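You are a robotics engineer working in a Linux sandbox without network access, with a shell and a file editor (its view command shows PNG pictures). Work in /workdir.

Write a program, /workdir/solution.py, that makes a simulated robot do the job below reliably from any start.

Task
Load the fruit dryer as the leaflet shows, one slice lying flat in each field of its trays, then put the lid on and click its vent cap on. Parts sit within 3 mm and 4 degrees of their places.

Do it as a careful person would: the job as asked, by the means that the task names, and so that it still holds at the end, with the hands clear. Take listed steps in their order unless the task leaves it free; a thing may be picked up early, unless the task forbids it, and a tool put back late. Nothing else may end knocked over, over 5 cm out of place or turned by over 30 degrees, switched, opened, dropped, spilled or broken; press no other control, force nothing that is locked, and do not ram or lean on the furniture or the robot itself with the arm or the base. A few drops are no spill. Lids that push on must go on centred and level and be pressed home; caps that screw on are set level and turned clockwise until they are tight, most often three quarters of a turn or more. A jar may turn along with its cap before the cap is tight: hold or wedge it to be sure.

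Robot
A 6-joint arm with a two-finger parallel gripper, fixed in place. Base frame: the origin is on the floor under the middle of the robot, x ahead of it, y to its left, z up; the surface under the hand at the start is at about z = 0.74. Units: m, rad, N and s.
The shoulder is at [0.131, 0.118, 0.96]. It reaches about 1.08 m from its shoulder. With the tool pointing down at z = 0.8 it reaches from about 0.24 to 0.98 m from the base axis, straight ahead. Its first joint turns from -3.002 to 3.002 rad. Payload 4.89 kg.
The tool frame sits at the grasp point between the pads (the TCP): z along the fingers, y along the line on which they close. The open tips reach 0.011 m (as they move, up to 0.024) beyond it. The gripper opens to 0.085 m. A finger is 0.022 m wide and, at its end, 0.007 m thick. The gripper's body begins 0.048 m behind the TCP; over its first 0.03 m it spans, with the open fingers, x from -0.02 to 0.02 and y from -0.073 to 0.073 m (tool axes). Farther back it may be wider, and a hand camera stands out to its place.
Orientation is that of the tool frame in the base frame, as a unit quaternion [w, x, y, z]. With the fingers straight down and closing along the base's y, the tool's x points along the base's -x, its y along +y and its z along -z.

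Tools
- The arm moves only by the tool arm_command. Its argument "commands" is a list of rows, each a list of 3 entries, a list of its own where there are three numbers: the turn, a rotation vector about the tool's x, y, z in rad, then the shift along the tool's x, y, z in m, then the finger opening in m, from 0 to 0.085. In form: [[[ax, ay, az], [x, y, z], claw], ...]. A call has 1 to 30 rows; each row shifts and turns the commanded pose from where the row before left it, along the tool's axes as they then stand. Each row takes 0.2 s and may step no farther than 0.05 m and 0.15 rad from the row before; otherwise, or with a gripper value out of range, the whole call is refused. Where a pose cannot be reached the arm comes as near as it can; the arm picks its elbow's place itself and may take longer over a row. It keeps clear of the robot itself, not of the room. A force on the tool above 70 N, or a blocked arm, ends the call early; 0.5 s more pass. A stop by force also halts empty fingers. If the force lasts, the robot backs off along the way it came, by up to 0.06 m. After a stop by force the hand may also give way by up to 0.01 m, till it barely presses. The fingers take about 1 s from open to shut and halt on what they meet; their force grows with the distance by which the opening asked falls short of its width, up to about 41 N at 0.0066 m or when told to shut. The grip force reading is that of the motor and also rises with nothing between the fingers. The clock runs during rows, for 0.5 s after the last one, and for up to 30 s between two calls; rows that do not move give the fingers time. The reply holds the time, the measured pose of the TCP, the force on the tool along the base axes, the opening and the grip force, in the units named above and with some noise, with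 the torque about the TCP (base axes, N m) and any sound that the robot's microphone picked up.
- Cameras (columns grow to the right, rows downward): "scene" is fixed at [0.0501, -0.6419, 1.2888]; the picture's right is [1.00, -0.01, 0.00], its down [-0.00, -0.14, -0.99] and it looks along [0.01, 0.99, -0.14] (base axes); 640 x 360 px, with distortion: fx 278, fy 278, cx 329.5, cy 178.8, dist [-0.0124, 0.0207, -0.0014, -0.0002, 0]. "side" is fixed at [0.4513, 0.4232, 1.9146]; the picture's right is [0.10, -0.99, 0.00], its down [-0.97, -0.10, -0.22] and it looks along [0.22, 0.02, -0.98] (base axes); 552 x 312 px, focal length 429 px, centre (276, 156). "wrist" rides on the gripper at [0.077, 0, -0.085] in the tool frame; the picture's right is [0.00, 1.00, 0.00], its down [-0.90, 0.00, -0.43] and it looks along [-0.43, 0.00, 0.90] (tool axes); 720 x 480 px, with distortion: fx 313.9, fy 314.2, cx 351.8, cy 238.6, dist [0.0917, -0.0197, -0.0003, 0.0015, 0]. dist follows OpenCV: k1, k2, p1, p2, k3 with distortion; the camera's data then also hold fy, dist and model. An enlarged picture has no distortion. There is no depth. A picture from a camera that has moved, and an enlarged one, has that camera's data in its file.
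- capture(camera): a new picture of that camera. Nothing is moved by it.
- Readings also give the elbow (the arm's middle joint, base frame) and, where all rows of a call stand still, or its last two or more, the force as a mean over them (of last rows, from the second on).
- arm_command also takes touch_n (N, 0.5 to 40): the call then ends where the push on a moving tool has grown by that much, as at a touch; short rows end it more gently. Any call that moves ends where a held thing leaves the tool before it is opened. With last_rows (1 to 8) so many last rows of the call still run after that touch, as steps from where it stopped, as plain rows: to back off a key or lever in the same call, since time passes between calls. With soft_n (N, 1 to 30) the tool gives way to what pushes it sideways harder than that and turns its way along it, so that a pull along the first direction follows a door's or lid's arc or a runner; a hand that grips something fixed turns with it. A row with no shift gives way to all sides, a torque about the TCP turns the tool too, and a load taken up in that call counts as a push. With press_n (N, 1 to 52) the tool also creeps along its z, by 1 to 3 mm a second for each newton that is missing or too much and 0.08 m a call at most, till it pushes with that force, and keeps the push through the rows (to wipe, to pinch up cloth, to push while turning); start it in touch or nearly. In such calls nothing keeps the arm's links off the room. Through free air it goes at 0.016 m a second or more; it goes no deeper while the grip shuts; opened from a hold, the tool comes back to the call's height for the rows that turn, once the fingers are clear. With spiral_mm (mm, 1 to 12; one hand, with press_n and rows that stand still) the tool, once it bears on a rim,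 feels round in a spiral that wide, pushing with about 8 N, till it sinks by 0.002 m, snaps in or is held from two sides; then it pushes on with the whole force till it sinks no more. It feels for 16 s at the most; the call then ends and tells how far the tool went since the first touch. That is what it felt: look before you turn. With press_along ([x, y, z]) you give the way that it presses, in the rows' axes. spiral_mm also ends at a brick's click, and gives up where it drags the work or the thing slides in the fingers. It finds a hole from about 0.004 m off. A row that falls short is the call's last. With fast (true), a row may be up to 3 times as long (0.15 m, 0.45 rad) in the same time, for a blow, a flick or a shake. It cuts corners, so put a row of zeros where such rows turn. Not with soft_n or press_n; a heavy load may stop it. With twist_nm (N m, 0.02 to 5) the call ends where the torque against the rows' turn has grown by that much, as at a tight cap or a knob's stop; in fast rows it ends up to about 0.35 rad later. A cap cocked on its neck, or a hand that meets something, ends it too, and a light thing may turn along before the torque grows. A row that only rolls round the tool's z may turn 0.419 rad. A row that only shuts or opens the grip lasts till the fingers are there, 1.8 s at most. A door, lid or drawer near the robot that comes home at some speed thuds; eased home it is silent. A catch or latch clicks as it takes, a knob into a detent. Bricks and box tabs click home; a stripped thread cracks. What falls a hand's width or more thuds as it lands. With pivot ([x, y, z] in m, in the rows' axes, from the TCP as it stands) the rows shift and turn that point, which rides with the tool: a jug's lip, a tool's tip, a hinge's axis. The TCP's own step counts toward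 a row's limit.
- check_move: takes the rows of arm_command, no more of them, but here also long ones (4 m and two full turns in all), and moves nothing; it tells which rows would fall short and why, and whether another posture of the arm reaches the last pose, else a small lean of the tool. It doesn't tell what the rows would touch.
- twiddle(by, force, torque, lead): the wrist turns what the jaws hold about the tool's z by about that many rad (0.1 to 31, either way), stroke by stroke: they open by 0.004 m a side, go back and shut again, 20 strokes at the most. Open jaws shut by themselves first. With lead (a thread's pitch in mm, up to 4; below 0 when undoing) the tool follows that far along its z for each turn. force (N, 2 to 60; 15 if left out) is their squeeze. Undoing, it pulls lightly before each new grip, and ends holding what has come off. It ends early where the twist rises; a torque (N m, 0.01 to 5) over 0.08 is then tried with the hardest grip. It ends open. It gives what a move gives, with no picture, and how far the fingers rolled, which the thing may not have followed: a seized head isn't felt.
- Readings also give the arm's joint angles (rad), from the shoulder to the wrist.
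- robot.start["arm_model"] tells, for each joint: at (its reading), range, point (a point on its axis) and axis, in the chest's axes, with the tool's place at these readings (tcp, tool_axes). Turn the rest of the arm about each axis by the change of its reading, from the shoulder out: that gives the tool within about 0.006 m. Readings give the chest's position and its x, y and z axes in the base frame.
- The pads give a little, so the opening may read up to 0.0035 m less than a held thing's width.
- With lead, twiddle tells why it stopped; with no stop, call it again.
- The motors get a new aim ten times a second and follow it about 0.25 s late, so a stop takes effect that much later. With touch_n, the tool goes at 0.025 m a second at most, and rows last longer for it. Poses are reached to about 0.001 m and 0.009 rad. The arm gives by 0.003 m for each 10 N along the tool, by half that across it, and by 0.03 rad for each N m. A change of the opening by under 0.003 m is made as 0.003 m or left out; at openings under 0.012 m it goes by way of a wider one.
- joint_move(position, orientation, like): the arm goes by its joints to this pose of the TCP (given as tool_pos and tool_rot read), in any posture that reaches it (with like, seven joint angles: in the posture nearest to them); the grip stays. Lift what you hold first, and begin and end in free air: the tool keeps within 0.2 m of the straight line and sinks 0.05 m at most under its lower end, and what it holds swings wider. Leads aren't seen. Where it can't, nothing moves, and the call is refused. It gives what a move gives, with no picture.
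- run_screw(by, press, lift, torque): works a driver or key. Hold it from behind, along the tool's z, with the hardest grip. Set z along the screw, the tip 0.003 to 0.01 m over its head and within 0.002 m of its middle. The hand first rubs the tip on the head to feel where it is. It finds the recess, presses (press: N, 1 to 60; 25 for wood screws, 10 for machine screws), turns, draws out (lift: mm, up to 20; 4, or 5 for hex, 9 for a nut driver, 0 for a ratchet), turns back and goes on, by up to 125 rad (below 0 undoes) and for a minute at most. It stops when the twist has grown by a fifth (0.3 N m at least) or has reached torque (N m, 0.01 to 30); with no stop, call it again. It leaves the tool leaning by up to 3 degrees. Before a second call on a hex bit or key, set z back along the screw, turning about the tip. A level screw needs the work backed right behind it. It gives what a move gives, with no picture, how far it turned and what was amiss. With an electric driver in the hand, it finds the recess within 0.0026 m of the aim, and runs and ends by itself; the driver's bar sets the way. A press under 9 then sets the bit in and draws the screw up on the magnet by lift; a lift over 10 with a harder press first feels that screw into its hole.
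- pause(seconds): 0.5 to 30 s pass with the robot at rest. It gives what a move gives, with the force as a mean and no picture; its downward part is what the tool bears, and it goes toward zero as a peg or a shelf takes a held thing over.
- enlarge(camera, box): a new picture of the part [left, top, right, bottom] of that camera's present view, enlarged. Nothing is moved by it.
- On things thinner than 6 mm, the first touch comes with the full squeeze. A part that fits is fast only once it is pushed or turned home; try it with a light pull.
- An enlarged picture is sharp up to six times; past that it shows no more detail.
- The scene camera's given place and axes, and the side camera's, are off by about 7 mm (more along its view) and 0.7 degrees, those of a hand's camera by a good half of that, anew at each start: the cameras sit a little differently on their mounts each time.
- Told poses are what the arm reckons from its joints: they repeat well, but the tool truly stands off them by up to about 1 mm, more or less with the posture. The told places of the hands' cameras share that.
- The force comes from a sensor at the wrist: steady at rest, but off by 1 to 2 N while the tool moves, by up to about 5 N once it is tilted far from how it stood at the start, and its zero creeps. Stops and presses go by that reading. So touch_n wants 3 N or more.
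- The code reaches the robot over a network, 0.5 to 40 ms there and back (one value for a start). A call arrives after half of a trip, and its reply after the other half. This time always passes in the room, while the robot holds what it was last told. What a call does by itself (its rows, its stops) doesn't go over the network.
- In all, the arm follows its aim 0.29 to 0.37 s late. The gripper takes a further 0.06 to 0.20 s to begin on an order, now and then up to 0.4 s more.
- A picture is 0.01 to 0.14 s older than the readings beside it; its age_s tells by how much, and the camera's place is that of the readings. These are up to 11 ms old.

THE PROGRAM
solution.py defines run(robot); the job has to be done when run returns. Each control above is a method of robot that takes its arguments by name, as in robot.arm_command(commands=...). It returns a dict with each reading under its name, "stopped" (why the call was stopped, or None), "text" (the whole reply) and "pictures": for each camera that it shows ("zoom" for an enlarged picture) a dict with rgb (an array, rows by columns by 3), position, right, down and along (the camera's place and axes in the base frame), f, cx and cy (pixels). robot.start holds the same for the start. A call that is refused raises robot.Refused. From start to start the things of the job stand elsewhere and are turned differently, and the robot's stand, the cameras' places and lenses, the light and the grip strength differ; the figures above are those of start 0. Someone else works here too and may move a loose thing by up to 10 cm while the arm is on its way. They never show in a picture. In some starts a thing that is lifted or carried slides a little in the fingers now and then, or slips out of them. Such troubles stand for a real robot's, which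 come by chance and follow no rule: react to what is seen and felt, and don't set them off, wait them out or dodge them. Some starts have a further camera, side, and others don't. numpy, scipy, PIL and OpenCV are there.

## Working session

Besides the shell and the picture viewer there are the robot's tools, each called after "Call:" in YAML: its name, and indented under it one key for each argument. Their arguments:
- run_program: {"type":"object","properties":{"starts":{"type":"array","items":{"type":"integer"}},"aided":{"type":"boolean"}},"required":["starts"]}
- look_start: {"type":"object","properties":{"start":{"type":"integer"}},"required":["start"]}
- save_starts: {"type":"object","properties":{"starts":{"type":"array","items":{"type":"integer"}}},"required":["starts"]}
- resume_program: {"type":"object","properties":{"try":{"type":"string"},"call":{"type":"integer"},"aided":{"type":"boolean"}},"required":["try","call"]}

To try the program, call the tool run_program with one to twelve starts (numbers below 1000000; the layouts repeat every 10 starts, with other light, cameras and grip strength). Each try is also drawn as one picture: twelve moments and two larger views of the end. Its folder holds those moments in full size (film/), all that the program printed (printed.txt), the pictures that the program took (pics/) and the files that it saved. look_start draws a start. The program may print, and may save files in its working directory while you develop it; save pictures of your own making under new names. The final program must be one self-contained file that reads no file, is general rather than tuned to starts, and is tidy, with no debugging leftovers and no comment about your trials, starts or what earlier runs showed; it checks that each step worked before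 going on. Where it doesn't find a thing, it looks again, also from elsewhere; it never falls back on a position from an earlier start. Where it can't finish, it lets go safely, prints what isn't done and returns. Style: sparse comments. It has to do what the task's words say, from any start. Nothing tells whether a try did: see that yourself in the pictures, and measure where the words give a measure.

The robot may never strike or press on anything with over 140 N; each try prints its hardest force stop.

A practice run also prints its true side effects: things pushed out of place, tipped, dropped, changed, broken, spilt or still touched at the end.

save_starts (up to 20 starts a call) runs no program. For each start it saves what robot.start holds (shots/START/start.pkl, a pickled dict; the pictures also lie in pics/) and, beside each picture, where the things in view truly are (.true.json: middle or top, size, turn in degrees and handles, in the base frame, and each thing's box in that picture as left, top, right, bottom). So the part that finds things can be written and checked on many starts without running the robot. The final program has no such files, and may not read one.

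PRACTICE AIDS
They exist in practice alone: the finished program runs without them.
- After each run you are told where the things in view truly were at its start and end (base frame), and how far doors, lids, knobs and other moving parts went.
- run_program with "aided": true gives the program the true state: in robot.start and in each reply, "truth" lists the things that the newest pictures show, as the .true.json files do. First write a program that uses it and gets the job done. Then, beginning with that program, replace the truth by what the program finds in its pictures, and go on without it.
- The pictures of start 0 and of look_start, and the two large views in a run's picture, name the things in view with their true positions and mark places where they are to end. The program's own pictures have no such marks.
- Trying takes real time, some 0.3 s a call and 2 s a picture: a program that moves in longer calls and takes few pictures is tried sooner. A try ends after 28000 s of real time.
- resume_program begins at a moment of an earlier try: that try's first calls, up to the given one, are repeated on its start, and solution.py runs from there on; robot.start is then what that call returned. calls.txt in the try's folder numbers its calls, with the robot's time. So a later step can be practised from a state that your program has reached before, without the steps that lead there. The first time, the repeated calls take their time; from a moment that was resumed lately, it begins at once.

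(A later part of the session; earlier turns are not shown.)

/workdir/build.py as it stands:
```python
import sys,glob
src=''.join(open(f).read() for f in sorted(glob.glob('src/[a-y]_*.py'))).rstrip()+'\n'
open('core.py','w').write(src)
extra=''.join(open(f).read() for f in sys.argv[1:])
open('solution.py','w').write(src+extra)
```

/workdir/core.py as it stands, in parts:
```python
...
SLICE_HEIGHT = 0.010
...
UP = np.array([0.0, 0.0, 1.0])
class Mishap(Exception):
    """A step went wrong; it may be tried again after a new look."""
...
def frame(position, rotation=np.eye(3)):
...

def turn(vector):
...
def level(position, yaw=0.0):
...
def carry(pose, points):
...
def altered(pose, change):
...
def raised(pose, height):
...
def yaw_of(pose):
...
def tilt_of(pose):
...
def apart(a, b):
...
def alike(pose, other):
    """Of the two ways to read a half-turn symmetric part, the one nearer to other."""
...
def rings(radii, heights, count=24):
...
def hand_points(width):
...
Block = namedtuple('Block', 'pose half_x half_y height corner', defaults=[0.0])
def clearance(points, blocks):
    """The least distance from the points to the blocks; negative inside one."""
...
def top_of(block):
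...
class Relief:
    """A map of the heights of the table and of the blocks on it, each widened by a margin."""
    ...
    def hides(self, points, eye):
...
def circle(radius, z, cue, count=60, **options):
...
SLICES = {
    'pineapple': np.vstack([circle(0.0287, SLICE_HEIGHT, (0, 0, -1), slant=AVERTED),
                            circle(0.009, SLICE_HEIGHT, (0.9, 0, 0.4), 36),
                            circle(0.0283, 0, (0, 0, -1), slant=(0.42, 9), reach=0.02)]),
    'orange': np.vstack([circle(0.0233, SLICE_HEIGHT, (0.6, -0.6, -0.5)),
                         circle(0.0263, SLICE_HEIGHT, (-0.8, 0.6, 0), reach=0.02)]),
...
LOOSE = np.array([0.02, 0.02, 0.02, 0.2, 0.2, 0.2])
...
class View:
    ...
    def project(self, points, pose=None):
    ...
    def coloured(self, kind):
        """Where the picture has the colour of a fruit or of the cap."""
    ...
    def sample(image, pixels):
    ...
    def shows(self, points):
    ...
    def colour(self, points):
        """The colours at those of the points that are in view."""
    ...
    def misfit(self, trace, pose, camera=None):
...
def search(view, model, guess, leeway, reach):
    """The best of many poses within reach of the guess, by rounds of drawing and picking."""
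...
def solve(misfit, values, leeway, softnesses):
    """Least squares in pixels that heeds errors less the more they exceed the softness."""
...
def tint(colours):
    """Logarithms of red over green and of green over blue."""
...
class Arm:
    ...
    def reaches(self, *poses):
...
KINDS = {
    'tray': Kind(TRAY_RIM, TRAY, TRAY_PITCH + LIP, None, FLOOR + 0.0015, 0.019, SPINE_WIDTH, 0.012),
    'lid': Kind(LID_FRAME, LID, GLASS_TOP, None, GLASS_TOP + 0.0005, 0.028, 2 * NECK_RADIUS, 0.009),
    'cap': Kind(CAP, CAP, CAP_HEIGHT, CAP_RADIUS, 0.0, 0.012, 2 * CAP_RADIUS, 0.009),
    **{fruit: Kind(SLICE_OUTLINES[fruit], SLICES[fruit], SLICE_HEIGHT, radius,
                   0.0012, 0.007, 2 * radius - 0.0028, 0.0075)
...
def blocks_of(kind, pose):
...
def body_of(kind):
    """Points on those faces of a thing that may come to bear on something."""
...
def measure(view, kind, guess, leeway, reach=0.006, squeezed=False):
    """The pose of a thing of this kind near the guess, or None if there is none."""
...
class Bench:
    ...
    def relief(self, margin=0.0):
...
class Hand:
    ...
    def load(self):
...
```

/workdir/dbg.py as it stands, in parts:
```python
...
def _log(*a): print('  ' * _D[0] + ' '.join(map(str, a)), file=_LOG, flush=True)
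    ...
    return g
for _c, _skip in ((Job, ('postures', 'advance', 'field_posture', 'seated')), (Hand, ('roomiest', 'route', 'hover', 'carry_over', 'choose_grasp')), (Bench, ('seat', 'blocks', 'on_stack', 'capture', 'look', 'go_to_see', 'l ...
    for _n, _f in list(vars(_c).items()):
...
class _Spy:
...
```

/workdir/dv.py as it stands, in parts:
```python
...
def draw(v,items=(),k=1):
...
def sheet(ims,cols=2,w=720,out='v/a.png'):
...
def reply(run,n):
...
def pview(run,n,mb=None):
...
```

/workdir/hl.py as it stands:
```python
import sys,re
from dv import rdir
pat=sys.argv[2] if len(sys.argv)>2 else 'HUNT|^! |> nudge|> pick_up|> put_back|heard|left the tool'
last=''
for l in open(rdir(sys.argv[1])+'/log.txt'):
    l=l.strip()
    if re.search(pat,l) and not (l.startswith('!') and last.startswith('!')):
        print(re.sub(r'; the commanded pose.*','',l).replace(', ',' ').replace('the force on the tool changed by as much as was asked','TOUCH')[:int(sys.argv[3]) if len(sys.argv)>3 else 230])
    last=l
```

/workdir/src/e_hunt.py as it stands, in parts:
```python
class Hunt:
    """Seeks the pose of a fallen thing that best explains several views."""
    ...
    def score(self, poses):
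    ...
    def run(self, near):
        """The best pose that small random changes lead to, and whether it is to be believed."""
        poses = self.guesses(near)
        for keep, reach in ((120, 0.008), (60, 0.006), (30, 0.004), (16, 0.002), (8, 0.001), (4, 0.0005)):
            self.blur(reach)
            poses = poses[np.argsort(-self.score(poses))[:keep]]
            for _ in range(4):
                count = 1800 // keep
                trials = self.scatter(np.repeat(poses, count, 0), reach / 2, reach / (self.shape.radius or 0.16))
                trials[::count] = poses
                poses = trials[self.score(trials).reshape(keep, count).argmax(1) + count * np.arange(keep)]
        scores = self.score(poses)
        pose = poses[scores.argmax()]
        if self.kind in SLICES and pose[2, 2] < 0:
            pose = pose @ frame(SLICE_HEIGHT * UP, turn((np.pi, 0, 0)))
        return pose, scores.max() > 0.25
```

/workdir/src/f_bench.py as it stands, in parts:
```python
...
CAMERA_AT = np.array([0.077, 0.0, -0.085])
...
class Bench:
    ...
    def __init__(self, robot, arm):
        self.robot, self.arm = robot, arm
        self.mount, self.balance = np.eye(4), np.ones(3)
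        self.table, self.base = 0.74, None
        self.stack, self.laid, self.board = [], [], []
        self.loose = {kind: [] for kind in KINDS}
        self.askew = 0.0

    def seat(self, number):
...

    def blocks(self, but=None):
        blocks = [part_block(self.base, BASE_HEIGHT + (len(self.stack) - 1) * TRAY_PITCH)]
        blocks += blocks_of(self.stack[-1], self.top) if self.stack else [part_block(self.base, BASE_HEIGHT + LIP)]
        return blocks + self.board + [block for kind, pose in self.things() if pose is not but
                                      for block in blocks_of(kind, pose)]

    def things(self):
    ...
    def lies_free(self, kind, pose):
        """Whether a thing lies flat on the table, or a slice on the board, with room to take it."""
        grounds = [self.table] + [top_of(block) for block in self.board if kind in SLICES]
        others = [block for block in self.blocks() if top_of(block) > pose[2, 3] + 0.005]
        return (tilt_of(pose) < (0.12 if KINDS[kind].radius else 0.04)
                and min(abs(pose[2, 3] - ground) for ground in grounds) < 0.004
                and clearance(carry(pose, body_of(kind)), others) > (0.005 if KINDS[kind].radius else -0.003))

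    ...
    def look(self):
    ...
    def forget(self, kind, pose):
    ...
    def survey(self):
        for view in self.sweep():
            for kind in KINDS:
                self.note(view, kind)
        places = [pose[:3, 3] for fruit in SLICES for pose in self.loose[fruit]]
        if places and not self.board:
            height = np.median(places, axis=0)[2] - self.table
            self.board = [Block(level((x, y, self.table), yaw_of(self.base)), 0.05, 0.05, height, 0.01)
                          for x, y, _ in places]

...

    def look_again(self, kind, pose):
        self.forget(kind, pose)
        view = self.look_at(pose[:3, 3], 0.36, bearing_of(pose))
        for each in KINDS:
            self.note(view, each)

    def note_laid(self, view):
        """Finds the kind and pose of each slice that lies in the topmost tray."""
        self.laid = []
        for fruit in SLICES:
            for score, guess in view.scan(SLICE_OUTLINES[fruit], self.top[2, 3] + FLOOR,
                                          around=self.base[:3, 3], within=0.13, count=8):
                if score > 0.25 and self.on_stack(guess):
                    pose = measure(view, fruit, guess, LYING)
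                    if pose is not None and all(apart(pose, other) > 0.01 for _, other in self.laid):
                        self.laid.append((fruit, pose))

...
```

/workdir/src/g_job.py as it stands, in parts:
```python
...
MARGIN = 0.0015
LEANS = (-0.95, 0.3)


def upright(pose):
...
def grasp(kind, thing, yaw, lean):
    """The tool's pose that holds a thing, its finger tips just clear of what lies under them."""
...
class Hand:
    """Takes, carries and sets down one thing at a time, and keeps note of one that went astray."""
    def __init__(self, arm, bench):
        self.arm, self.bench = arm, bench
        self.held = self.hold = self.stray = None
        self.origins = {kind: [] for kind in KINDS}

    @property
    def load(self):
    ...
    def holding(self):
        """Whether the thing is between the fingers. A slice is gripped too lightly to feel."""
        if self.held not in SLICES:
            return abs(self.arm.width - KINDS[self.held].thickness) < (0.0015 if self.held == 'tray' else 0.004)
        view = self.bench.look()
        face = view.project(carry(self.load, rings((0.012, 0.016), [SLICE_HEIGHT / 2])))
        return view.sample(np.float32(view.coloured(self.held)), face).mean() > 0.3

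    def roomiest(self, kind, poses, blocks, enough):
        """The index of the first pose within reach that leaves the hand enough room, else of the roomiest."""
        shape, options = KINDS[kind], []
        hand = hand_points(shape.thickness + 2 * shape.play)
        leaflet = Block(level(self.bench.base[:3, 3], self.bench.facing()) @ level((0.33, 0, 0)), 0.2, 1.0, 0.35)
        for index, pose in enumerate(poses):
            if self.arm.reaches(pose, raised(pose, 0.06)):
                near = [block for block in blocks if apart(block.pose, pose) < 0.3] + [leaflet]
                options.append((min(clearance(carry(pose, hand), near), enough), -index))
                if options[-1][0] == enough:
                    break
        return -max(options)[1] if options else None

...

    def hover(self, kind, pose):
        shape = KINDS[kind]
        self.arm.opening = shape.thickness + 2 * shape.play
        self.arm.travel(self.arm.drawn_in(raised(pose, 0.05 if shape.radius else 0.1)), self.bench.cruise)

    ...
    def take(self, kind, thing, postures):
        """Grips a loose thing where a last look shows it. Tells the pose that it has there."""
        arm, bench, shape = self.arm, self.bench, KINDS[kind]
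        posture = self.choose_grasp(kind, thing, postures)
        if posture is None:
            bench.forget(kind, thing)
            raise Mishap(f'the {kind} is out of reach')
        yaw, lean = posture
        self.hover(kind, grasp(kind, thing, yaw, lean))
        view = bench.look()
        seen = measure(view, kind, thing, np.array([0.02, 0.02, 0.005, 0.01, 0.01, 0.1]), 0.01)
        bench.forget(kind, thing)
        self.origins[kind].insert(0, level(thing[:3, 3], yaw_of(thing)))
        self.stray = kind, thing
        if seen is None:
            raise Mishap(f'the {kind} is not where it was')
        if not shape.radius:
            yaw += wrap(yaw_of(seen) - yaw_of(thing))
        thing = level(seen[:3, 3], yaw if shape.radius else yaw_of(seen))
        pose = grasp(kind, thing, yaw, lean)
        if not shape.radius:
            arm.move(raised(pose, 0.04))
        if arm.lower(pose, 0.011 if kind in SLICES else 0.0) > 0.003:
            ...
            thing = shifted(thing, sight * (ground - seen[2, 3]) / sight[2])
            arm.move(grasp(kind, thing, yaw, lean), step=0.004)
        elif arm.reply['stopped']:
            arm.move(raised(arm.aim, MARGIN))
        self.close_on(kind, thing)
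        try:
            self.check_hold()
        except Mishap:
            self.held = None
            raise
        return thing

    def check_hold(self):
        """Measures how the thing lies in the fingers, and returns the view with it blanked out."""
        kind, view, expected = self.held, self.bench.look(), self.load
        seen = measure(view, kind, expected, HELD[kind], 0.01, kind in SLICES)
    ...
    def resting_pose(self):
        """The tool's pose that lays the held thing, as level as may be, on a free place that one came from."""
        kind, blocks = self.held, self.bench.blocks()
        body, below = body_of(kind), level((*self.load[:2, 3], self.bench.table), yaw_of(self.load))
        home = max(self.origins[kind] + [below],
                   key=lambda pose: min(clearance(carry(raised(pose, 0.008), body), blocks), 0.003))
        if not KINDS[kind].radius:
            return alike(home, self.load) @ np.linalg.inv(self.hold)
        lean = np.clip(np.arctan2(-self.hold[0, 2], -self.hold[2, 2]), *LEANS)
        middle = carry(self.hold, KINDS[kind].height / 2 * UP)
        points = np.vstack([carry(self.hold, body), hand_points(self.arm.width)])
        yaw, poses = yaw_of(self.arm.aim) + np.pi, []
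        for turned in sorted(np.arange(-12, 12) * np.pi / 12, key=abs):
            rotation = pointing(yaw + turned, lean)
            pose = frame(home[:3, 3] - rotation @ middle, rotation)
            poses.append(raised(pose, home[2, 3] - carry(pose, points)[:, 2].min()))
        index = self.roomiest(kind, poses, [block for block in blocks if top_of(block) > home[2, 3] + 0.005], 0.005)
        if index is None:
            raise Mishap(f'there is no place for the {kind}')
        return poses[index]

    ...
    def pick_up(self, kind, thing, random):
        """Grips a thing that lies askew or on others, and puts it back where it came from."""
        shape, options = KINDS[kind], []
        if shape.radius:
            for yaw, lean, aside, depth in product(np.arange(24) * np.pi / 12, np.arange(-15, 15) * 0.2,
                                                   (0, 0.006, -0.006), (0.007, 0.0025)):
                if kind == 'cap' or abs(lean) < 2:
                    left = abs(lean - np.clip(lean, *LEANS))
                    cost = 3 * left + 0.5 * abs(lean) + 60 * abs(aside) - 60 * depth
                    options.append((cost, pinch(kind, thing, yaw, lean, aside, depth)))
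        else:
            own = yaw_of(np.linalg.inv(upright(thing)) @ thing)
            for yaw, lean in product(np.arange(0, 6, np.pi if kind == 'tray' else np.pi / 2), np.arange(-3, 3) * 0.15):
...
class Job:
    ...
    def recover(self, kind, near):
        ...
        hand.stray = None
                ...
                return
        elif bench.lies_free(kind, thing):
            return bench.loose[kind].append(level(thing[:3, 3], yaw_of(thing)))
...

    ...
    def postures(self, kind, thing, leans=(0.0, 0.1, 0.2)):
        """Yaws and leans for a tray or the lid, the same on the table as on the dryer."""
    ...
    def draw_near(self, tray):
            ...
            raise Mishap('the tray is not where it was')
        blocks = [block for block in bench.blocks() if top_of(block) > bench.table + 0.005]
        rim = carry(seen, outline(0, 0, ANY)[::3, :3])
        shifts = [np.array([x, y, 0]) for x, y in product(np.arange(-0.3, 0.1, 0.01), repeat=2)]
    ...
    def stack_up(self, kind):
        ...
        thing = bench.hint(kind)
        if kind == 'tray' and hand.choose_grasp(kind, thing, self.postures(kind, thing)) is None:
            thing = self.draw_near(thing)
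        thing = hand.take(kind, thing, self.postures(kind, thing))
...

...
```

```bash
cd /workdir && python hl.py 18/3 | head -50; grep -n "pick_up" -A14 runs/018_start3/log.txt | cut -c1-200 | head -70
```

```text
#89 t170.5 n22 [0.6911 0.2571 0.8289] F [0.2 0.0 0.1] w 0.0552 0.0 stopped in row 11: the held thing left the tool
! check_hold Mishap('the pineapple does not lie in the fingers as it should')
HUNT pineapple [36 37 38 39] [0.6961 0.2402 0.7577 y-8.9 t8.7] True marks [[0.88 0.78 0.67 0.91] [0.96 0.87 0.8 0.98]] truth (0.0024 (0.6960 0.2400 0.7650) 17) cpu 5
> pick_up  pineapple [0.6961 0.2402 0.7577 y-8.9 t8.7]
! pick_up Mishap('the fingers missed the pineapple')
HUNT pineapple [41 42 43 44] [0.6557 0.1576 0.7520 y-109.4 t7.7] True marks [[0.84 0.88 0.83 0.93] [0.92 0.95 0.89 0.38]] truth (0.0003 (0.6560 0.1580 0.7570) 0) cpu 5
> pick_up  pineapple [0.6557 0.1576 0.7520 y-109.4 t7.7]
> put_back
#124 t228.5 n4 [0.6625 0.1643 0.8009] F [0.0 -0.7 0.1] w 0.0552 0.0 stopped in row 3: the held thing left the tool
HUNT pineapple [47 48 49 50] [0.6552 0.1570 0.7520 y54.3 t4.8] True marks [[0.85 0.89 0.84 0.92] [0.9 0.95 0.9 0.7]] truth (0.0002 (0.6550 0.1570 0.7570) 0) cpu 5
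#172 t322.2 n13 [0.7296 0.3519 0.8635] F [0.5 -0.4 -0.1] w 0.0548 0.2 stopped in row 12: the held thing left the tool
! check_hold Mishap('the pineapple does not lie in the fingers as it should')
HUNT pineapple [64 65 66 67] [0.7497 0.2883 0.7518 y-25.7 t7.1] True marks [[0.85 0.87 0.49 0.93] [0.93 0.93 0.4 1.0]] truth (0.0009 (0.7500 0.2890 0.7570) 0) cpu 5
> pick_up  pineapple [0.7497 0.2883 0.7518 y-25.7 t7.1]
! pick_up Mishap('the fingers missed the pineapple')
HUNT pineapple [69 70 71 72] [0.7498 0.2887 0.7517 y166.7 t9.3] True marks [[0.84 0.88 0.81 0.92] [0.91 0.96 0.56 0.99]] truth (0.0008 (0.7490 0.2890 0.7570) 0) cpu 5
> pick_up  pineapple [0.7498 0.2887 0.7517 y166.7 t9.3]
! pick_up Mishap('the fingers missed the pineapple')
HUNT pineapple [74 75 76 77] [0.7502 0.2880 0.7522 y-134.3 t7.8] True marks [[0.85 0.86 0.76 0.92] [0.92 0.95 0.49 1.0]] truth (0.0013 (0.7500 0.2890 0.7570) 0) cpu 5
> pick_up  pineapple [0.7502 0.2880 0.7522 y-134.3 t7.8]
! pick_up Mishap('the fingers missed the pineapple')
HUNT pineapple [79 80 81 82] [0.7518 0.2892 0.7518 y78.1 t6.6] True marks [[0.85 0.88 0.8 0.93] [0.91 0.94 0.68 1.0]] truth (0.0008 (0.7520 0.2890 0.7570) 0) cpu 5
> pick_up  pineapple [0.7518 0.2892 0.7518 y78.1 t6.6]
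! pick_up Mishap('the fingers missed the pineapple')
HUNT pineapple [84 85 86 87] [0.7524 0.2883 0.7526 y-61.5 t8.3] True marks [[0.84 0.87 0.73 0.93] [0.92 0.95 0.49 0.99]] truth (0.0006 (0.7520 0.2880 0.7570) 0) cpu 6
> pick_up  pineapple [0.7524 0.2883 0.7526 y-61.5 t8.3]
! pick_up Mishap('the fingers missed the pineapple')
HUNT pineapple [89 90 91 92] [0.7542 0.2891 0.7522 y-163.4 t11.7] True marks [[0.85 0.87 0.81 0.92] [0.91 0.97 0.55 0.99]] truth (0.0005 (0.7530 0.2890 0.7570) 0) cpu 5
> pick_up  pineapple [0.7542 0.2891 0.7522 y-163.4 t11.7]
> put_back
HUNT pineapple [94 95 96 97] [0.7581 0.2884 0.7515 y-73.8 t11.8] True marks [[0.83 0.89 0.83 0.93] [0.91 0.96 0.78 0.99]] truth (0.0007 (0.7570 0.2880 0.7570) 0) cpu 5
> pick_up  pineapple [0.7581 0.2884 0.7515 y-73.8 t11.8]
> put_back
HUNT pineapple [99 100 101 102] [0.7614 0.2575 0.7514 y-163.5 t9.4] True marks [[0.84 0.9 0.84 0.93] [0.9 0.96 0.91 0.99]] truth (0.0009 (0.7610 0.2570 0.7570) 0) cpu 5
> pick_up  pineapple [0.7614 0.2575 0.7514 y-163.5 t9.4]
> put_back
HUNT pineapple [104 105 106 107] [0.7621 0.2591 0.7512 y-3.3 t8.2] True marks [[0.84 0.89 0.85 0.93] [0.9 0.95 0.91 1.0]] truth (0.0009 (0.7610 0.2590 0.7570) 0) cpu 5
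> pick_up  pineapple [0.7621 0.2591 0.7512 y-3.3 t8.2]
> put_back
HUNT pineapple [109 110 111 112] [0.7613 0.2589 0.7517 y122.5 t9.0] True marks [[0.84 0.9 0.84 0.93] [0.91 0.96 0.9 0.99]] truth (0.0008 (0.7610 0.2580 0.7570) 0) cpu 5
> pick_up  pineapple [0.7613 0.2589 0.7517 y122.5 t9.0]
> put_back
HUNT pineapple [114 115 116 117] [0.7609 0.2582 0.7518 y157.1 t9.0] True marks [[0.84 0.9 0.85 0.93] [0.9 0.95 0.91 0.99]] truth (0.0003 (0.7600 0.2580 0.7570) 0) cpu 5
> pick_up  pineapple [0.7609 0.2582 0.7518 y157.1 t9.0]
> put_back
HUNT pineapple [119 120 121 122] [0.7633 0.2573 0.7515 y-92.7 t9.1] True marks [[0.84 0.89 0.85 0.93] [0.9 0.96 0.91 0.99]] truth (0.0007 (0.7620 0.2570 0.7570) 0) cpu 5
> pick_up  pineapple [0.7633 0.2573 0.7515 y-92.7 t9.1]
> put_back
HUNT pineapple [124 125 126 127] [0.7611 0.2581 0.7519 y-44.5 t8.6] True marks [[0.83 0.89 0.85 0.93] [0.9 0.95 0.91 0.99]] truth (0.0004 (0.7600 0.2580 0.7570) 0) cpu 6
> pick_up  pineapple [0.7611 0.2581 0.7519 y-44.5 t8.6]
540:  > pick_up  pineapple [0.6961 0.2402 0.7577 y-8.9 t8.7] 
541-    #103 t193.2 n8 [0.6968, 0.2371, 0.8247] F [0.1, 0.0, 0.1] w 0.0701 0.0
542-    #104 t194.2 n2 [0.6964, 0.2373, 0.8151] F [-0.1, 0.5, 0.5] w 0.0701 0.0
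543-      #105 t197.2 n12 [0.6967, 0.2373, 0.7752] F [0.1, 0.4, 0.0] w 0.0701 0.0
544-    < lower  [0.6967 0.2377 0.7750 y-135.3 t171.3] = 0.0002
545-    > close_on  pineapple [0.6961 0.2402 0.7577 y-8.9 t8.7]
546-      #106 t198.4 n1 [0.697, 0.2376, 0.7766] F [-0.4, 0.7, 3.1] w 0.0556 1.4
547-    > holding 
548-      #107 PIC 40
549-    < holding = False
550:  ! pick_up Mishap('the fingers missed the pineapple')
551-! recover Mishap('the fingers missed the pineapple')
552-> let_go 
553-  #108 t199.6 n1 [0.6971, 0.2374, 0.7754] F [0.6, 0.0, 3.0] w 0.0607 0.4
554-  #109 t201.4 n6 [0.6978, 0.2375, 0.8852] F [0.2, 0.4, -0.3] w 0.0604 0.0
555-  #110 t202.6 n1 [0.6978, 0.2375, 0.8853] F [0.1, 0.4, -0.2] w 0.0852 0.0
556-> recover  pineapple [0.6961 0.2402 0.7577 y-8.9 t8.7]
557-  > find_stray  pineapple [0.6961 0.2402 0.7577 y-8.9 t8.7]
558-    #111 t205.0 n9 [0.7096, 0.1817, 1.0144] F [0.4, 1.0, -0.5] w 0.0852 0.0
559-    #112 PIC 41
560-    #113 t207.9 n11 [0.6438, 0.2126, 1.0139] F [1.1, -0.6, -0.6] w 0.0852 0.0
561-    #114 PIC 42
562-    #115 t210.8 n11 [0.6553, 0.2849, 1.0139] F [0.3, -1.4, -0.8] w 0.0852 0.0
563-    #116 PIC 43
564-    #117 t213.8 n11 [0.7481, 0.2673, 1.0148] F [-0.3, 0.4, -0.4] w 0.0852 0.0
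--
573:  > pick_up  pineapple [0.6557 0.1576 0.7520 y-109.4 t7.7] 
574-    #119 t222.1 n12 [0.6564, 0.1604, 0.8244] F [0.2, -0.2, -0.2] w 0.0703 0.1
575-    #120 t223.1 n2 [0.6566, 0.1604, 0.8136] F [0.0, -0.1, 0.3] w 0.0703 0.1
576-      #121 t226.2 n12 [0.6561, 0.1607, 0.7739] F [0.2, -0.5, -0.2] w 0.0703 0.1
577-    < lower  [0.6560 0.1605 0.7738 y150.2 t172.3] = 0.0001
578-    > close_on  pineapple [0.6557 0.1576 0.7520 y-109.4 t7.7]
579-      #122 t227.4 n1 [0.6566, 0.1611, 0.7762] F [0.6, 0.8, 3.8] w 0.0569 3.8
580-    > holding 
581-      #123 PIC 45
582-    < holding = True
583-    > put_back 
584-      > resting_pose 
585-      < resting_pose = [0.6781 0.1740 0.7719 y150.2 t180.0]
586-      #124 t228.5 n4 [0.6625, 0.1643, 0.8009] F [0.0, -0.7, 0.1] w 0.0552 0.0 stopped in row 3: the held thing left the tool; the commanded pose is now the measured one
587-      > holding 
--
824:  > pick_up  pineapple [0.7497 0.2883 0.7518 y-25.7 t7.1] 
825-    #186 t347.7 n22 [0.7478, 0.2903, 0.8238] F [0.7, -0.7, -0.5] w 0.0703 0.1
826-    #187 t348.7 n2 [0.7481, 0.2907, 0.8134] F [0.7, -0.5, 0.2] w 0.0703 0.0
827-      #188 t351.8 n12 [0.7477, 0.29, 0.7739] F [0.4, -0.7, 0.2] w 0.0703 0.1
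828-    < lower  [0.7476 0.2901 0.7736 y89.8 t172.9] = 0.0003
829-    > close_on  pineapple [0.7497 0.2883 0.7518 y-25.7 t7.1]
830-      #189 t352.8 n1 [0.7476, 0.2901, 0.7748] F [0.2, -0.6, 2.3] w 0.0571 7.0
831-    > holding 
832-      #190 PIC 68
833-    < holding = False
834:  ! pick_up Mishap('the fingers missed the pineapple')
835-! recover Mishap('the fingers missed the pineapple')
836-> let_go 
837-  #191 t353.9 n1 [0.7474, 0.2899, 0.7736] F [0.5, -0.3, 0.0] w 0.0628 0.0
838-  #192 t355.7 n6 [0.7471, 0.2899, 0.8858] F [0.6, -0.7, -0.1] w 0.0628 0.1
839-  #193 t357.0 n1 [0.7471, 0.2899, 0.8859] F [0.8, -0.7, -0.7] w 0.0852 0.1
840-> recover  pineapple [0.7497 0.2883 0.7518 y-25.7 t7.1]
841-  > find_stray  pineapple [0.7497 0.2883 0.7518 y-25.7 t7.1]
842-    #194 t363.6 n30 [0.7562, 0.2284, 1.0142] F [0.1, 0.7, -0.7] w 0.0852 0.1
843-    #195 PIC 69
844-    #196 t366.5 n11 [0.6936, 0.2655, 1.0144] F [0.9, -0.5, -0.9] w 0.0852 0.1
845-    #197 PIC 70
846-    #198 t369.4 n11 [0.7125, 0.3357, 1.0141] F [0.7, -1.1, -0.6] w 0.0852 0.1
847-    #199 PIC 71
848-    #200 t372.3 n11 [0.7927, 0.3054, 1.0173] F [-0.4, 0.1, -0.5] w 0.0852 0.0
--
857:  > pick_up  pineapple [0.7498 0.2887 0.7517 y166.7 t9.3] 
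858-    #202 t383.0 n22 [0.747, 0.2867, 0.8234] F [0.6, -0.6, -0.4] w 0.0703 0.0
```

```bash
cd /workdir && ls runs | tail -20; ls runs/018_start3/h*; ls runs/018_start*/h* | wc -l; nproc; free -g
```

```text
014_start0
014_start1
014_start3
015_start0
015_start3
015_start4
015_start6
015_start7
015_start8
016_start1
016_start2
016_start5
016_start9
017_start2
017_start9
018_start0
018_start3
018_start4
018_start8
018_start9
runs/018_start3/h036.pkl
runs/018_start3/h041.pkl
runs/018_start3/h047.pkl
runs/018_start3/h064.pkl
runs/018_start3/h069.pkl
runs/018_start3/h074.pkl
runs/018_start3/h079.pkl
runs/018_start3/h084.pkl
runs/018_start3/h089.pkl
runs/018_start3/h094.pkl
runs/018_start3/h099.pkl
runs/018_start3/h104.pkl
runs/018_start3/h109.pkl
runs/018_start3/h114.pkl
runs/018_start3/h119.pkl
runs/018_start3/h124.pkl
runs/018_start3/h130.pkl
runs/018_start3/h135.pkl
runs/018_start3/h140.pkl
runs/018_start3/h145.pkl
runs/018_start3/h151.pkl
runs/018_start3/h157.pkl
runs/018_start3/h162.pkl
runs/018_start3/h167.pkl
runs/018_start3/h172.pkl
runs/018_start3/h177.pkl
runs/018_start3/h183.pkl
32
2
               total        used        free      shared  buff/cache   available
Mem:               3           0           3           0           0           3
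Swap:              0           0           0
```

```bash
cd /workdir && cat > t20.py <<'E'
from dv import *
ims=[]
for n,h in ((40,36),(68,64),(45,41),(73,69)):
    v=pview('18/3',n); d=pickle.load(open(f'runs/018_start3/h{h:03d}.pkl','rb')); th=d['found'][0]
    im=draw(v)
    m=v.coloured('pineapple'); im2=im.copy(); im2[m]=(im2[m]*0.5+np.array([0,0,128])).astype(np.uint8)
    f=v.project(carry(th,rings((0.012,0.016),[0.005])))
    for p in f: cv2.circle(im2,tuple(p.round().astype(int)),2,(255,0,0),-1)
    print(n,v.sample(np.float32(m),f).mean(), v.shows(carry(th,rings((0.012,0.016),[0.005]))).mean(), tint(v.colour(carry(th,rings((0.012,0.016),[0.005])))).mean(0))
    ims.append(im2)
sheet(ims)
E
python t20.py
```

```text
40 0.0 1.0 [-0.0588  0.2643]
68 0.0 1.0 [0.0284 0.0686]
45 0.99487305 1.0 [0.1693 0.5382]
73 0.0 1.0 [0.0247 0.0596]
```

View /workdir/v/a.png

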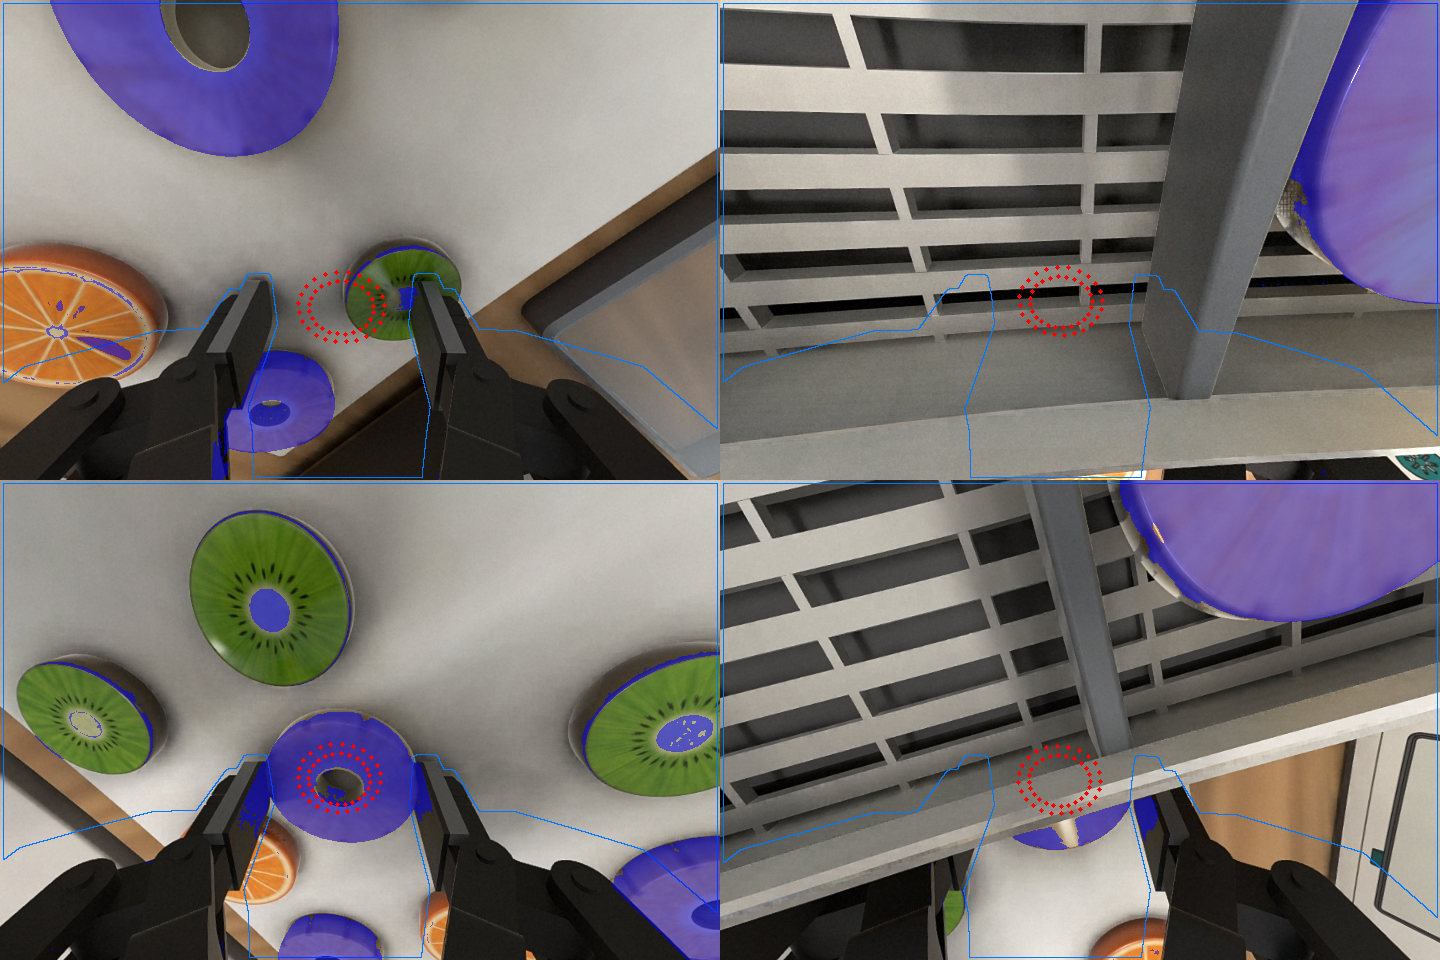

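```bash
cd /workdir && ls runs/018_start3 | grep -v pkl; cat runs/018_start3/printed.txt | sort | uniq -c | sort -rn | head; tail -3 runs/018_start3/calls.txt | cut -c1-200; python - <<'E'
from dv import *
print(reply('18/3',36)['truth'][:3])
E
```

```text
calls.txt
film
film.png
log.txt
pics
printed.txt
solution.py
      6 Looking again: the fingers missed the pineapple
      2 Looking again: the pineapple does not lie in the fingers as it should
      1 calls {'pic': 187, 'call': 595} real 1674 cpu 194
      1 Not done: fill it, set the second tray, fill it, put the lid on, put the cap on, click the cap home
593 1196.3 s arm_command
594 1197.7 s arm_command
595 1198.9 s arm_command
[{'name': 'fruit dryer base', 'centre': [0.761, 0.44, 0.771], 'size': [0.236, 0.173, 0.063], 'yaw': -90.0, 'tilt': 0, 'foot_top_z': [0.74, 0.803]}, {'name': 'drying tray', 'centre': [0.765, 0.44, 0.814], 'size': [0.236, 0.164, 0.033], 'yaw': -90.0, 'tilt': 0, 'foot_top_z': [0.798, 0.831]}, {'name': 'pineapple ring', 'centre': [0.761, 0.258, 0.757], 'size': [0.058, 0.058, 0.01], 'yaw': -90.0, 'tilt': 0, 'foot_top_z': [0.752, 0.762]}]
```

```bash
cd /workdir && python - <<'E'
s=open('src/e_hunt.py').read()
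old=s[s.index("        scores = self.score(poses)\n        pose = poses[scores.argmax()]"):]
new='''        scores = self.score(poses)
        return self.facing(self.polish(poses[scores.argmax()]), UP), scores.max() > 0.25

    def facing(self, pose, way):
        """A slice's pose, read so that its upper face is the one that looks that way."""
        if self.kind in SLICES and pose[:3, 2] @ way < 0:
            return pose @ frame(SLICE_HEIGHT * UP, turn((np.pi, 0, 0)))
        return pose

    def polish(self, pose):
        """Least squares on the edges that the views show close to the pose."""
        for reach in (0.003, 0.003, 0.002, 0.0012):
            sights = []
            for view in self.views:
                camera = view.pose[:3, 3]
                shown = self.facing(pose, camera - pose[:3, 3])
                edges = self.shape.edges[~self.relief.hides(carry(shown, self.shape.edges[:, :3]), camera)]
                sights.append((view, view.trace(edges, shown, reach)[0], np.linalg.inv(pose) @ shown))
            if sum(len(trace.model) for _, trace, _ in sights) < 30:
                break
            change, _ = solve(lambda change: np.concatenate([view.misfit(trace, altered(pose, change) @ side)
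                                                             for view, trace, side in sights]),
                              np.zeros(6), LOOSE / 4, np.maximum(reach * np.array([600, 400, 250]), 0.6))
            pose = altered(pose, change)
        return pose

'''
open('src/e_hunt.py','w').write(s.replace(old,new))
E
python build.py dbg.py
cat > hh.py <<'E'
from dv import *
def load_hunt(f):
    d=pickle.load(open(f,'rb')); m=__import__('re').search(r'runs/(\d+)_start(\d+)',f); run=f'{int(m[1])}/{m[2]}'
    views=[pview(run,n) for n in d['ns']]
    t,b,mg=d['blocks']; H=Hunt(views,d['kind'],d['things'],Relief(t,[Block(*x) for x in b],mg))
    return H,d,views
def versus(H,views,pose):
    c=carry(pose,UP*{'tray':0.0165,'lid':0.018}.get(H.kind,H.shape.height/2))
    T=[(np.linalg.norm(x['centre']-c),x['tilt'],x['centre']) for v in views for x in v.truth or [] if H.kind in x['name']]
    if not T: return 'no truth'
    e,t,cc=min(T); return f'err {e*1e3:.1f} tilt {np.degrees(tilt_of(pose)):.1f}/{t}'
if __name__=='__main__':
  for f in sorted(glob.glob(sys.argv[1])):
    H,d,views=load_hunt(f); p=d['found'][0]; t=time.time()
    print(f[5:],d['kind'],versus(H,views,p),'->',versus(H,views,H.polish(p)),round(time.time()-t,2))
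E
python hh.py 'runs/018_start*/h*.pkl'
```

```text
018_start3/h036.pkl pineapple err 2.4 tilt 8.7/17 -> err 0.4 tilt 18.9/17 0.04
018_start3/h041.pkl pineapple err 0.3 tilt 7.7/0 -> err 0.8 tilt 1.0/0 0.04
018_start3/h047.pkl pineapple err 0.2 tilt 4.8/0 -> err 0.6 tilt 1.8/0 0.04
018_start3/h064.pkl pineapple err 0.9 tilt 7.1/0 -> err 1.1 tilt 0.7/0 0.04
018_start3/h069.pkl pineapple err 0.8 tilt 9.3/0 -> err 0.5 tilt 1.6/0 0.04
018_start3/h074.pkl pineapple err 1.3 tilt 7.8/0 -> err 0.9 tilt 1.1/0 0.04
018_start3/h079.pkl pineapple err 0.8 tilt 6.6/0 -> err 1.0 tilt 1.3/0 0.04
018_start3/h084.pkl pineapple err 0.6 tilt 8.3/0 -> err 0.8 tilt 0.5/0 0.04
018_start3/h089.pkl pineapple err 0.5 tilt 11.7/0 -> err 0.6 tilt 1.1/0 0.05
018_start3/h094.pkl pineapple err 0.7 tilt 11.8/0 -> err 0.5 tilt 1.4/0 0.04
018_start3/h099.pkl pineapple err 0.9 tilt 9.4/0 -> err 1.0 tilt 2.0/0 0.05
018_start3/h104.pkl pineapple err 0.9 tilt 8.2/0 -> err 0.5 tilt 1.8/0 0.04
018_start3/h109.pkl pineapple err 0.8 tilt 9.0/0 -> err 1.0 tilt 1.4/0 0.04
018_start3/h114.pkl pineapple err 0.3 tilt 9.0/0 -> err 0.5 tilt 1.7/0 0.04
018_start3/h119.pkl pineapple err 0.7 tilt 9.1/0 -> err 0.5 tilt 2.2/0 0.04
018_start3/h124.pkl pineapple err 0.4 tilt 8.6/0 -> err 0.5 tilt 1.4/0 0.04
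018_start3/h130.pkl pineapple err 0.8 tilt 9.2/0 -> err 0.7 tilt 1.6/0 0.04
018_start3/h135.pkl pineapple err 0.6 tilt 9.7/0 -> err 0.7 tilt 1.4/0 0.04
018_start3/h140.pkl pineapple err 0.6 tilt 9.5/0 -> err 0.9 tilt 1.3/0 0.04
018_start3/h145.pkl pineapple err 0.6 tilt 7.4/0 -> err 0.8 tilt 1.6/0 0.04
018_start3/h151.pkl pineapple err 0.8 tilt 8.0/0 -> err 0.6 tilt 1.6/0 0.04
018_start3/h157.pkl pineapple err 1.2 tilt 9.1/0 -> err 0.8 tilt 1.9/0 0.04
018_start3/h162.pkl pineapple err 0.6 tilt 9.1/0 -> err 0.9 tilt 1.3/0 0.04
018_start3/h167.pkl pineapple err 0.5 tilt 8.0/0 -> err 0.5 tilt 2.0/0 0.04
018_start3/h172.pkl pineapple err 1.0 tilt 8.1/0 -> err 1.1 tilt 1.2/0 0.04
018_start3/h177.pkl pineapple err 0.8 tilt 7.9/0 -> err 0.7 tilt 1.5/0 0.04
018_start3/h183.pkl pineapple err 0.6 tilt 9.7/0 -> err 0.8 tilt 1.3/0 0.04
018_start4/h047.pkl tray err 2.3 tilt 0.9/0 -> err 2.3 tilt 0.6/0 0.11
018_start4/h056.pkl tray err 2.1 tilt 1.5/0 -> err 2.1 tilt 0.3/0 0.11
018_start8/h029.pkl pineapple err 1.4 tilt 6.3/0 -> err 1.2 tilt 0.6/0 0.04
018_start8/h054.pkl tray err 1.6 tilt 23.1/23 -> err 1.9 tilt 23.1/23 0.1
018_start8/h058.pkl tray err 2.0 tilt 0.1/0 -> err 2.2 tilt 0.1/0 0.12
```

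```bash
cd /workdir && python - <<'E'
s=open('src/g_job.py').read()
def rep(a,b):
    global s
    assert s.count(a)==1,(s.count(a),a)
    s=s.replace(a,b)
rep("""LEANS = (-0.95, 0.3)
""","""LEANS = (-0.95, 0.3)
SIGHT = np.linspace(CAMERA_AT, (0.015, 0, 0), 25)
""")
rep("""        self.origins = {kind: [] for kind in KINDS}
""","""        self.origins = {kind: [] for kind in KINDS}
        self.fumbles = 0
""")
rep("""        view = self.bench.look()
        face =""","""        if clearance(carry(self.arm.pose, SIGHT), self.bench.blocks()) < 0.002:
            return True
        view = self.bench.look()
        face =""")
rep(s[s.index("    def roomiest("):s.index("    def hover(")],'''    def roomiest(self, kind, poses, blocks, enough, needed=-1.0, sight=SIGHT[:0]):
        """The index of the first pose within reach that leaves the hand enough room, else of the roomiest."""
        shape, options = KINDS[kind], [(needed, 1)]
        hand = np.vstack([hand_points(shape.thickness), hand_points(shape.thickness + 2 * shape.play), sight])
        leaflet = Block(level(self.bench.base[:3, 3], self.bench.facing()) @ level((0.33, 0, 0)), 0.2, 1.0, 0.35)
        for index, pose in enumerate(poses):
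            if self.arm.reaches(pose, raised(pose, 0.06)):
                near = [block for block in blocks if apart(block.pose, pose) < 0.3] + [leaflet]
                options.append((min(clearance(carry(pose, hand), near), enough), -index))
                if options[-1][0] == enough:
                    break
        return None if max(options) is options[0] else -max(options)[1]

    def choose_grasp(self, kind, thing, postures):
        blocks = [block for block in self.bench.blocks(but=thing) if top_of(block) > thing[2, 3] + 0.005]
        poses = [grasp(kind, thing, *posture) for posture in postures]
        index = self.roomiest(kind, poses, blocks, 0.005, -0.001, SIGHT)
        return None if index is None else postures[index]

''')
rep("""        if posture is None:
            bench.forget(kind, thing)
            raise Mishap(f'the {kind} is out of reach')
        yaw, lean = posture
        self.hover(kind, grasp(kind, thing, yaw, lean))
        view = bench.look()
        seen = measure(view, kind, thing, np.array([0.02, 0.02, 0.005, 0.01, 0.01, 0.1]), 0.01)
        bench.forget(kind, thing)
        self.origins[kind].insert(0, level(thing[:3, 3], yaw_of(thing)))
        self.stray = kind, thing
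""","""        bench.forget(kind, thing)
        self.stray = kind, thing
        self.fumbles += 1
        if posture is None:
            raise Mishap(f'the {kind} is hard to reach')
        yaw, lean = posture
        self.hover(kind, grasp(kind, thing, yaw, lean))
        view = bench.look()
        seen = measure(view, kind, thing, np.array([0.02, 0.02, 0.005, 0.01, 0.01, 0.1]), 0.01)
""")
rep("""            self.held = None
            raise
        return thing
""","""            self.held = None
            raise
        self.fumbles = 0
        if not shape.radius:
            bench.homes[kind].insert(0, thing)
        return thing
""")
rep("""        self.origins = {kind: [] for kind in KINDS}
""","")
rep("""        home = max(self.origins[kind] + [below],
                   key=lambda pose: min(clearance(carry(raised(pose, 0.008), body), blocks), 0.003))
        if not KINDS[kind].radius:
""","""        homes = self.bench.homes[kind]
        if kind in SLICES:
            homes = sorted((home for fruit in SLICES for home in self.bench.homes[fruit]),
                           key=lambda home: apart(home, self.bench.base), reverse=True)
        others = [block for block in blocks if block not in self.bench.board]
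        home = max(homes + [below], key=lambda pose: min(clearance(carry(pose, body), others), 0.008))
        if not KINDS[kind].radius:
""".replace("        others = [block for block in blocks if block not in self.bench.board]\n","        others = [block for block in blocks if top_of(block) > self.bench.table + 0.018 or kind not in SLICES]\n"))
rep("""        shape, options = KINDS[kind], []
        if shape.radius:
            for yaw""","""        shape, options, self.fumbles = KINDS[kind], [], 0
        if shape.radius:
            for yaw""")
rep("(0.007, 0.0025)","(0.007, 0.0045, 0.0025)")
rep("""        elif bench.lies_free(kind, thing):""","""        elif bench.lies_free(kind, thing) and hand.fumbles < 3:""")
rep("""        if kind == 'tray' and hand.choose_grasp(kind, thing, self.postures(kind, thing)) is None:
""","""        poses = [raised(grasp(kind, thing, *posture), 0.06) for posture in self.postures(kind, thing)]
        if kind == 'tray' and not any(map(self.arm.reaches, poses)):
""")
open('src/g_job.py','w').write(s)

s=open('src/f_bench.py').read()
rep("""        self.loose = {kind: [] for kind in KINDS}
""","""        self.loose = {kind: [] for kind in KINDS}
        self.homes = {kind: [] for kind in KINDS}
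""")
rep("""        places = [pose[:3, 3] for fruit""","""        self.homes = {kind: self.homes[kind] or list(self.loose[kind]) for kind in KINDS}
        places = [pose[:3, 3] for fruit""")
rep(s[s.index("    def look_again("):s.index("    def note_laid(")],"")
open('src/f_bench.py','w').write(s)
E
cat > x_drop.py <<'E'

# ---- practice drops
_P = dict(pineapple=0.4, orange=0.4, kiwi=0.4, tray=0.0, lid=0.0, cap=0.0)
_MAX = dict(pineapple=3, orange=2, kiwi=2, tray=2, lid=2, cap=2)
_LATE = 0.35
_ARM = [None]; _CNT = {}
_RND = np.random.default_rng(int(_tm.time() * 1e6) % 2**31)
_carry_to = Hand.carry_to
def _ct(self, target):
    k = self.held
    if _RND.random() < _P[k] and _CNT.get(k, 0) < _MAX[k]:
        _CNT[k] = _CNT.get(k, 0) + 1; _ARM[0] = (k, self.arm.width)
    return _carry_to(self, target)
Hand.carry_to = _ct
_ga = _Spy.__getattr__
def _ga2(s, name):
    f = _ga(s, name)
    if name != 'arm_command' or _ARM[0] is None: return f
    def call(commands, **k):
        kind, w = _ARM[0]; _ARM[0] = None; n = len(commands); op = commands[0][2]
        i = int(_RND.uniform(_LATE, 1) * n) - 1
        rows = commands[:i] + [[a, b, w + 0.016] for a, b, _ in commands[i:i + 3]]
        rows = (rows + [[[0, 0, 0], [0, 0, 0], w + 0.016]] * 3)[:min(i + 4, 30)]
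        _log('DROP', kind, i, n)
        r = f(commands=rows, **k)
        if not r['stopped']:
            r = f(commands=[[[0, 0, 0], [0, 0, 0], op]])
            r['stopped'] = 'the held thing left the tool'
        return r
    return call
_Spy.__getattr__ = _ga2
E
python build.py dbg.py x_drop.py && python -c "import solution" ; rm -f log.txt; sed -n '/def resting_pose/,/def put_back/p' src/g_job.py
```

```text
    def resting_pose(self):
        """The tool's pose that lays the held thing, as level as may be, on a free place that one came from."""
        kind, blocks = self.held, self.bench.blocks()
        body, below = body_of(kind), level((*self.load[:2, 3], self.bench.table), yaw_of(self.load))
        homes = self.bench.homes[kind]
        if kind in SLICES:
            homes = sorted((home for fruit in SLICES for home in self.bench.homes[fruit]),
                           key=lambda home: apart(home, self.bench.base), reverse=True)
        others = [block for block in blocks if top_of(block) > self.bench.table + 0.018 or kind not in SLICES]
        home = max(homes + [below], key=lambda pose: min(clearance(carry(pose, body), others), 0.008))
        if not KINDS[kind].radius:
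            return alike(home, self.load) @ np.linalg.inv(self.hold)
        lean = np.clip(np.arctan2(-self.hold[0, 2], -self.hold[2, 2]), *LEANS)
        middle = carry(self.hold, KINDS[kind].height / 2 * UP)
        points = np.vstack([carry(self.hold, body), hand_points(self.arm.width)])
        yaw, poses = yaw_of(self.arm.aim) + np.pi, []
        for turned in sorted(np.arange(-12, 12) * np.pi / 12, key=abs):
            rotation = pointing(yaw + turned, lean)
            pose = frame(home[:3, 3] - rotation @ middle, rotation)
            poses.append(raised(pose, home[2, 3] - carry(pose, points)[:, 2].min()))
        index = self.roomiest(kind, poses, [block for block in blocks if top_of(block) > home[2, 3] + 0.005], 0.005)
        if index is None:
            raise Mishap(f'there is no place for the {kind}')
        return poses[index]

    def put_back(self):
```

```bash
cd /workdir && python - <<'E'
s=open('src/g_job.py').read()
def rep(a,b):
    global s
    assert s.count(a)==1,(s.count(a),a)
    s=s.replace(a,b)
rep(s[s.index("        kind, blocks = self.held, self.bench.blocks()\n"):s.index("        if not KINDS[kind].radius:\n            return alike(home")],
"""        kind, bench, body = self.held, self.bench, body_of(self.held)
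        homes = bench.homes[kind]
        if kind in SLICES:
            homes = sorted(sum((bench.homes[fruit] for fruit in SLICES), []), key=lambda home: apart(home, self.load))
        home = max(homes + [level((*self.load[:2, 3], bench.table), yaw_of(self.load))],
                   key=lambda pose: min(clearance(carry(pose, body), bench.blocks_above(pose)), 0.008))
""")
rep("[block for block in blocks if top_of(block) > home[2, 3] + 0.005], 0.005)","bench.blocks_above(home), 0.005)")
rep("""        blocks = [block for block in self.bench.blocks(but=thing) if top_of(block) > thing[2, 3] + 0.005]
""","")
rep("self.roomiest(kind, poses, blocks, 0.005, -0.001, SIGHT)","self.roomiest(kind, poses, self.bench.blocks_above(thing), 0.005, -0.001, SIGHT)")
rep("        blocks = [block for block in bench.blocks() if top_of(block) > bench.table + 0.005]\n","        blocks = bench.blocks_above(seen)\n")
rep("""        posture = self.choose_grasp(kind, thing, postures)
        bench.forget(kind, thing)
""","""        bench.forget(kind, thing)
        posture = self.choose_grasp(kind, thing, postures)
""")
open('src/g_job.py','w').write(s)
s=open('src/f_bench.py').read()
rep("    def blocks(self, but=None):","    def blocks(self):")
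rep("""        return blocks + self.board + [block for kind, pose in self.things() if pose is not but
                                      for block in blocks_of(kind, pose)]
""","""        return blocks + self.board + [block for kind, pose in self.things() for block in blocks_of(kind, pose)]

    def blocks_above(self, pose):
        return [block for block in self.blocks() if top_of(block) > pose[2, 3] + 0.005]
""")
rep("""        others = [block for block in self.blocks() if top_of(block) > pose[2, 3] + 0.005]
""","""        room = clearance(carry(pose, body_of(kind)), self.blocks_above(pose))
""")
rep("and clearance(carry(pose, body_of(kind)), others) > (0.005","and room > (0.005")
open('src/f_bench.py','w').write(s)
s=open('dbg.py').read()
rep("'seat', 'blocks',","'seat', 'blocks', 'blocks_above',")
open('dbg.py','w').write(s)
E
python build.py dbg.py x_drop.py && python -c "import solution" ; rm -f log.txt
```

```text
(no output)
```

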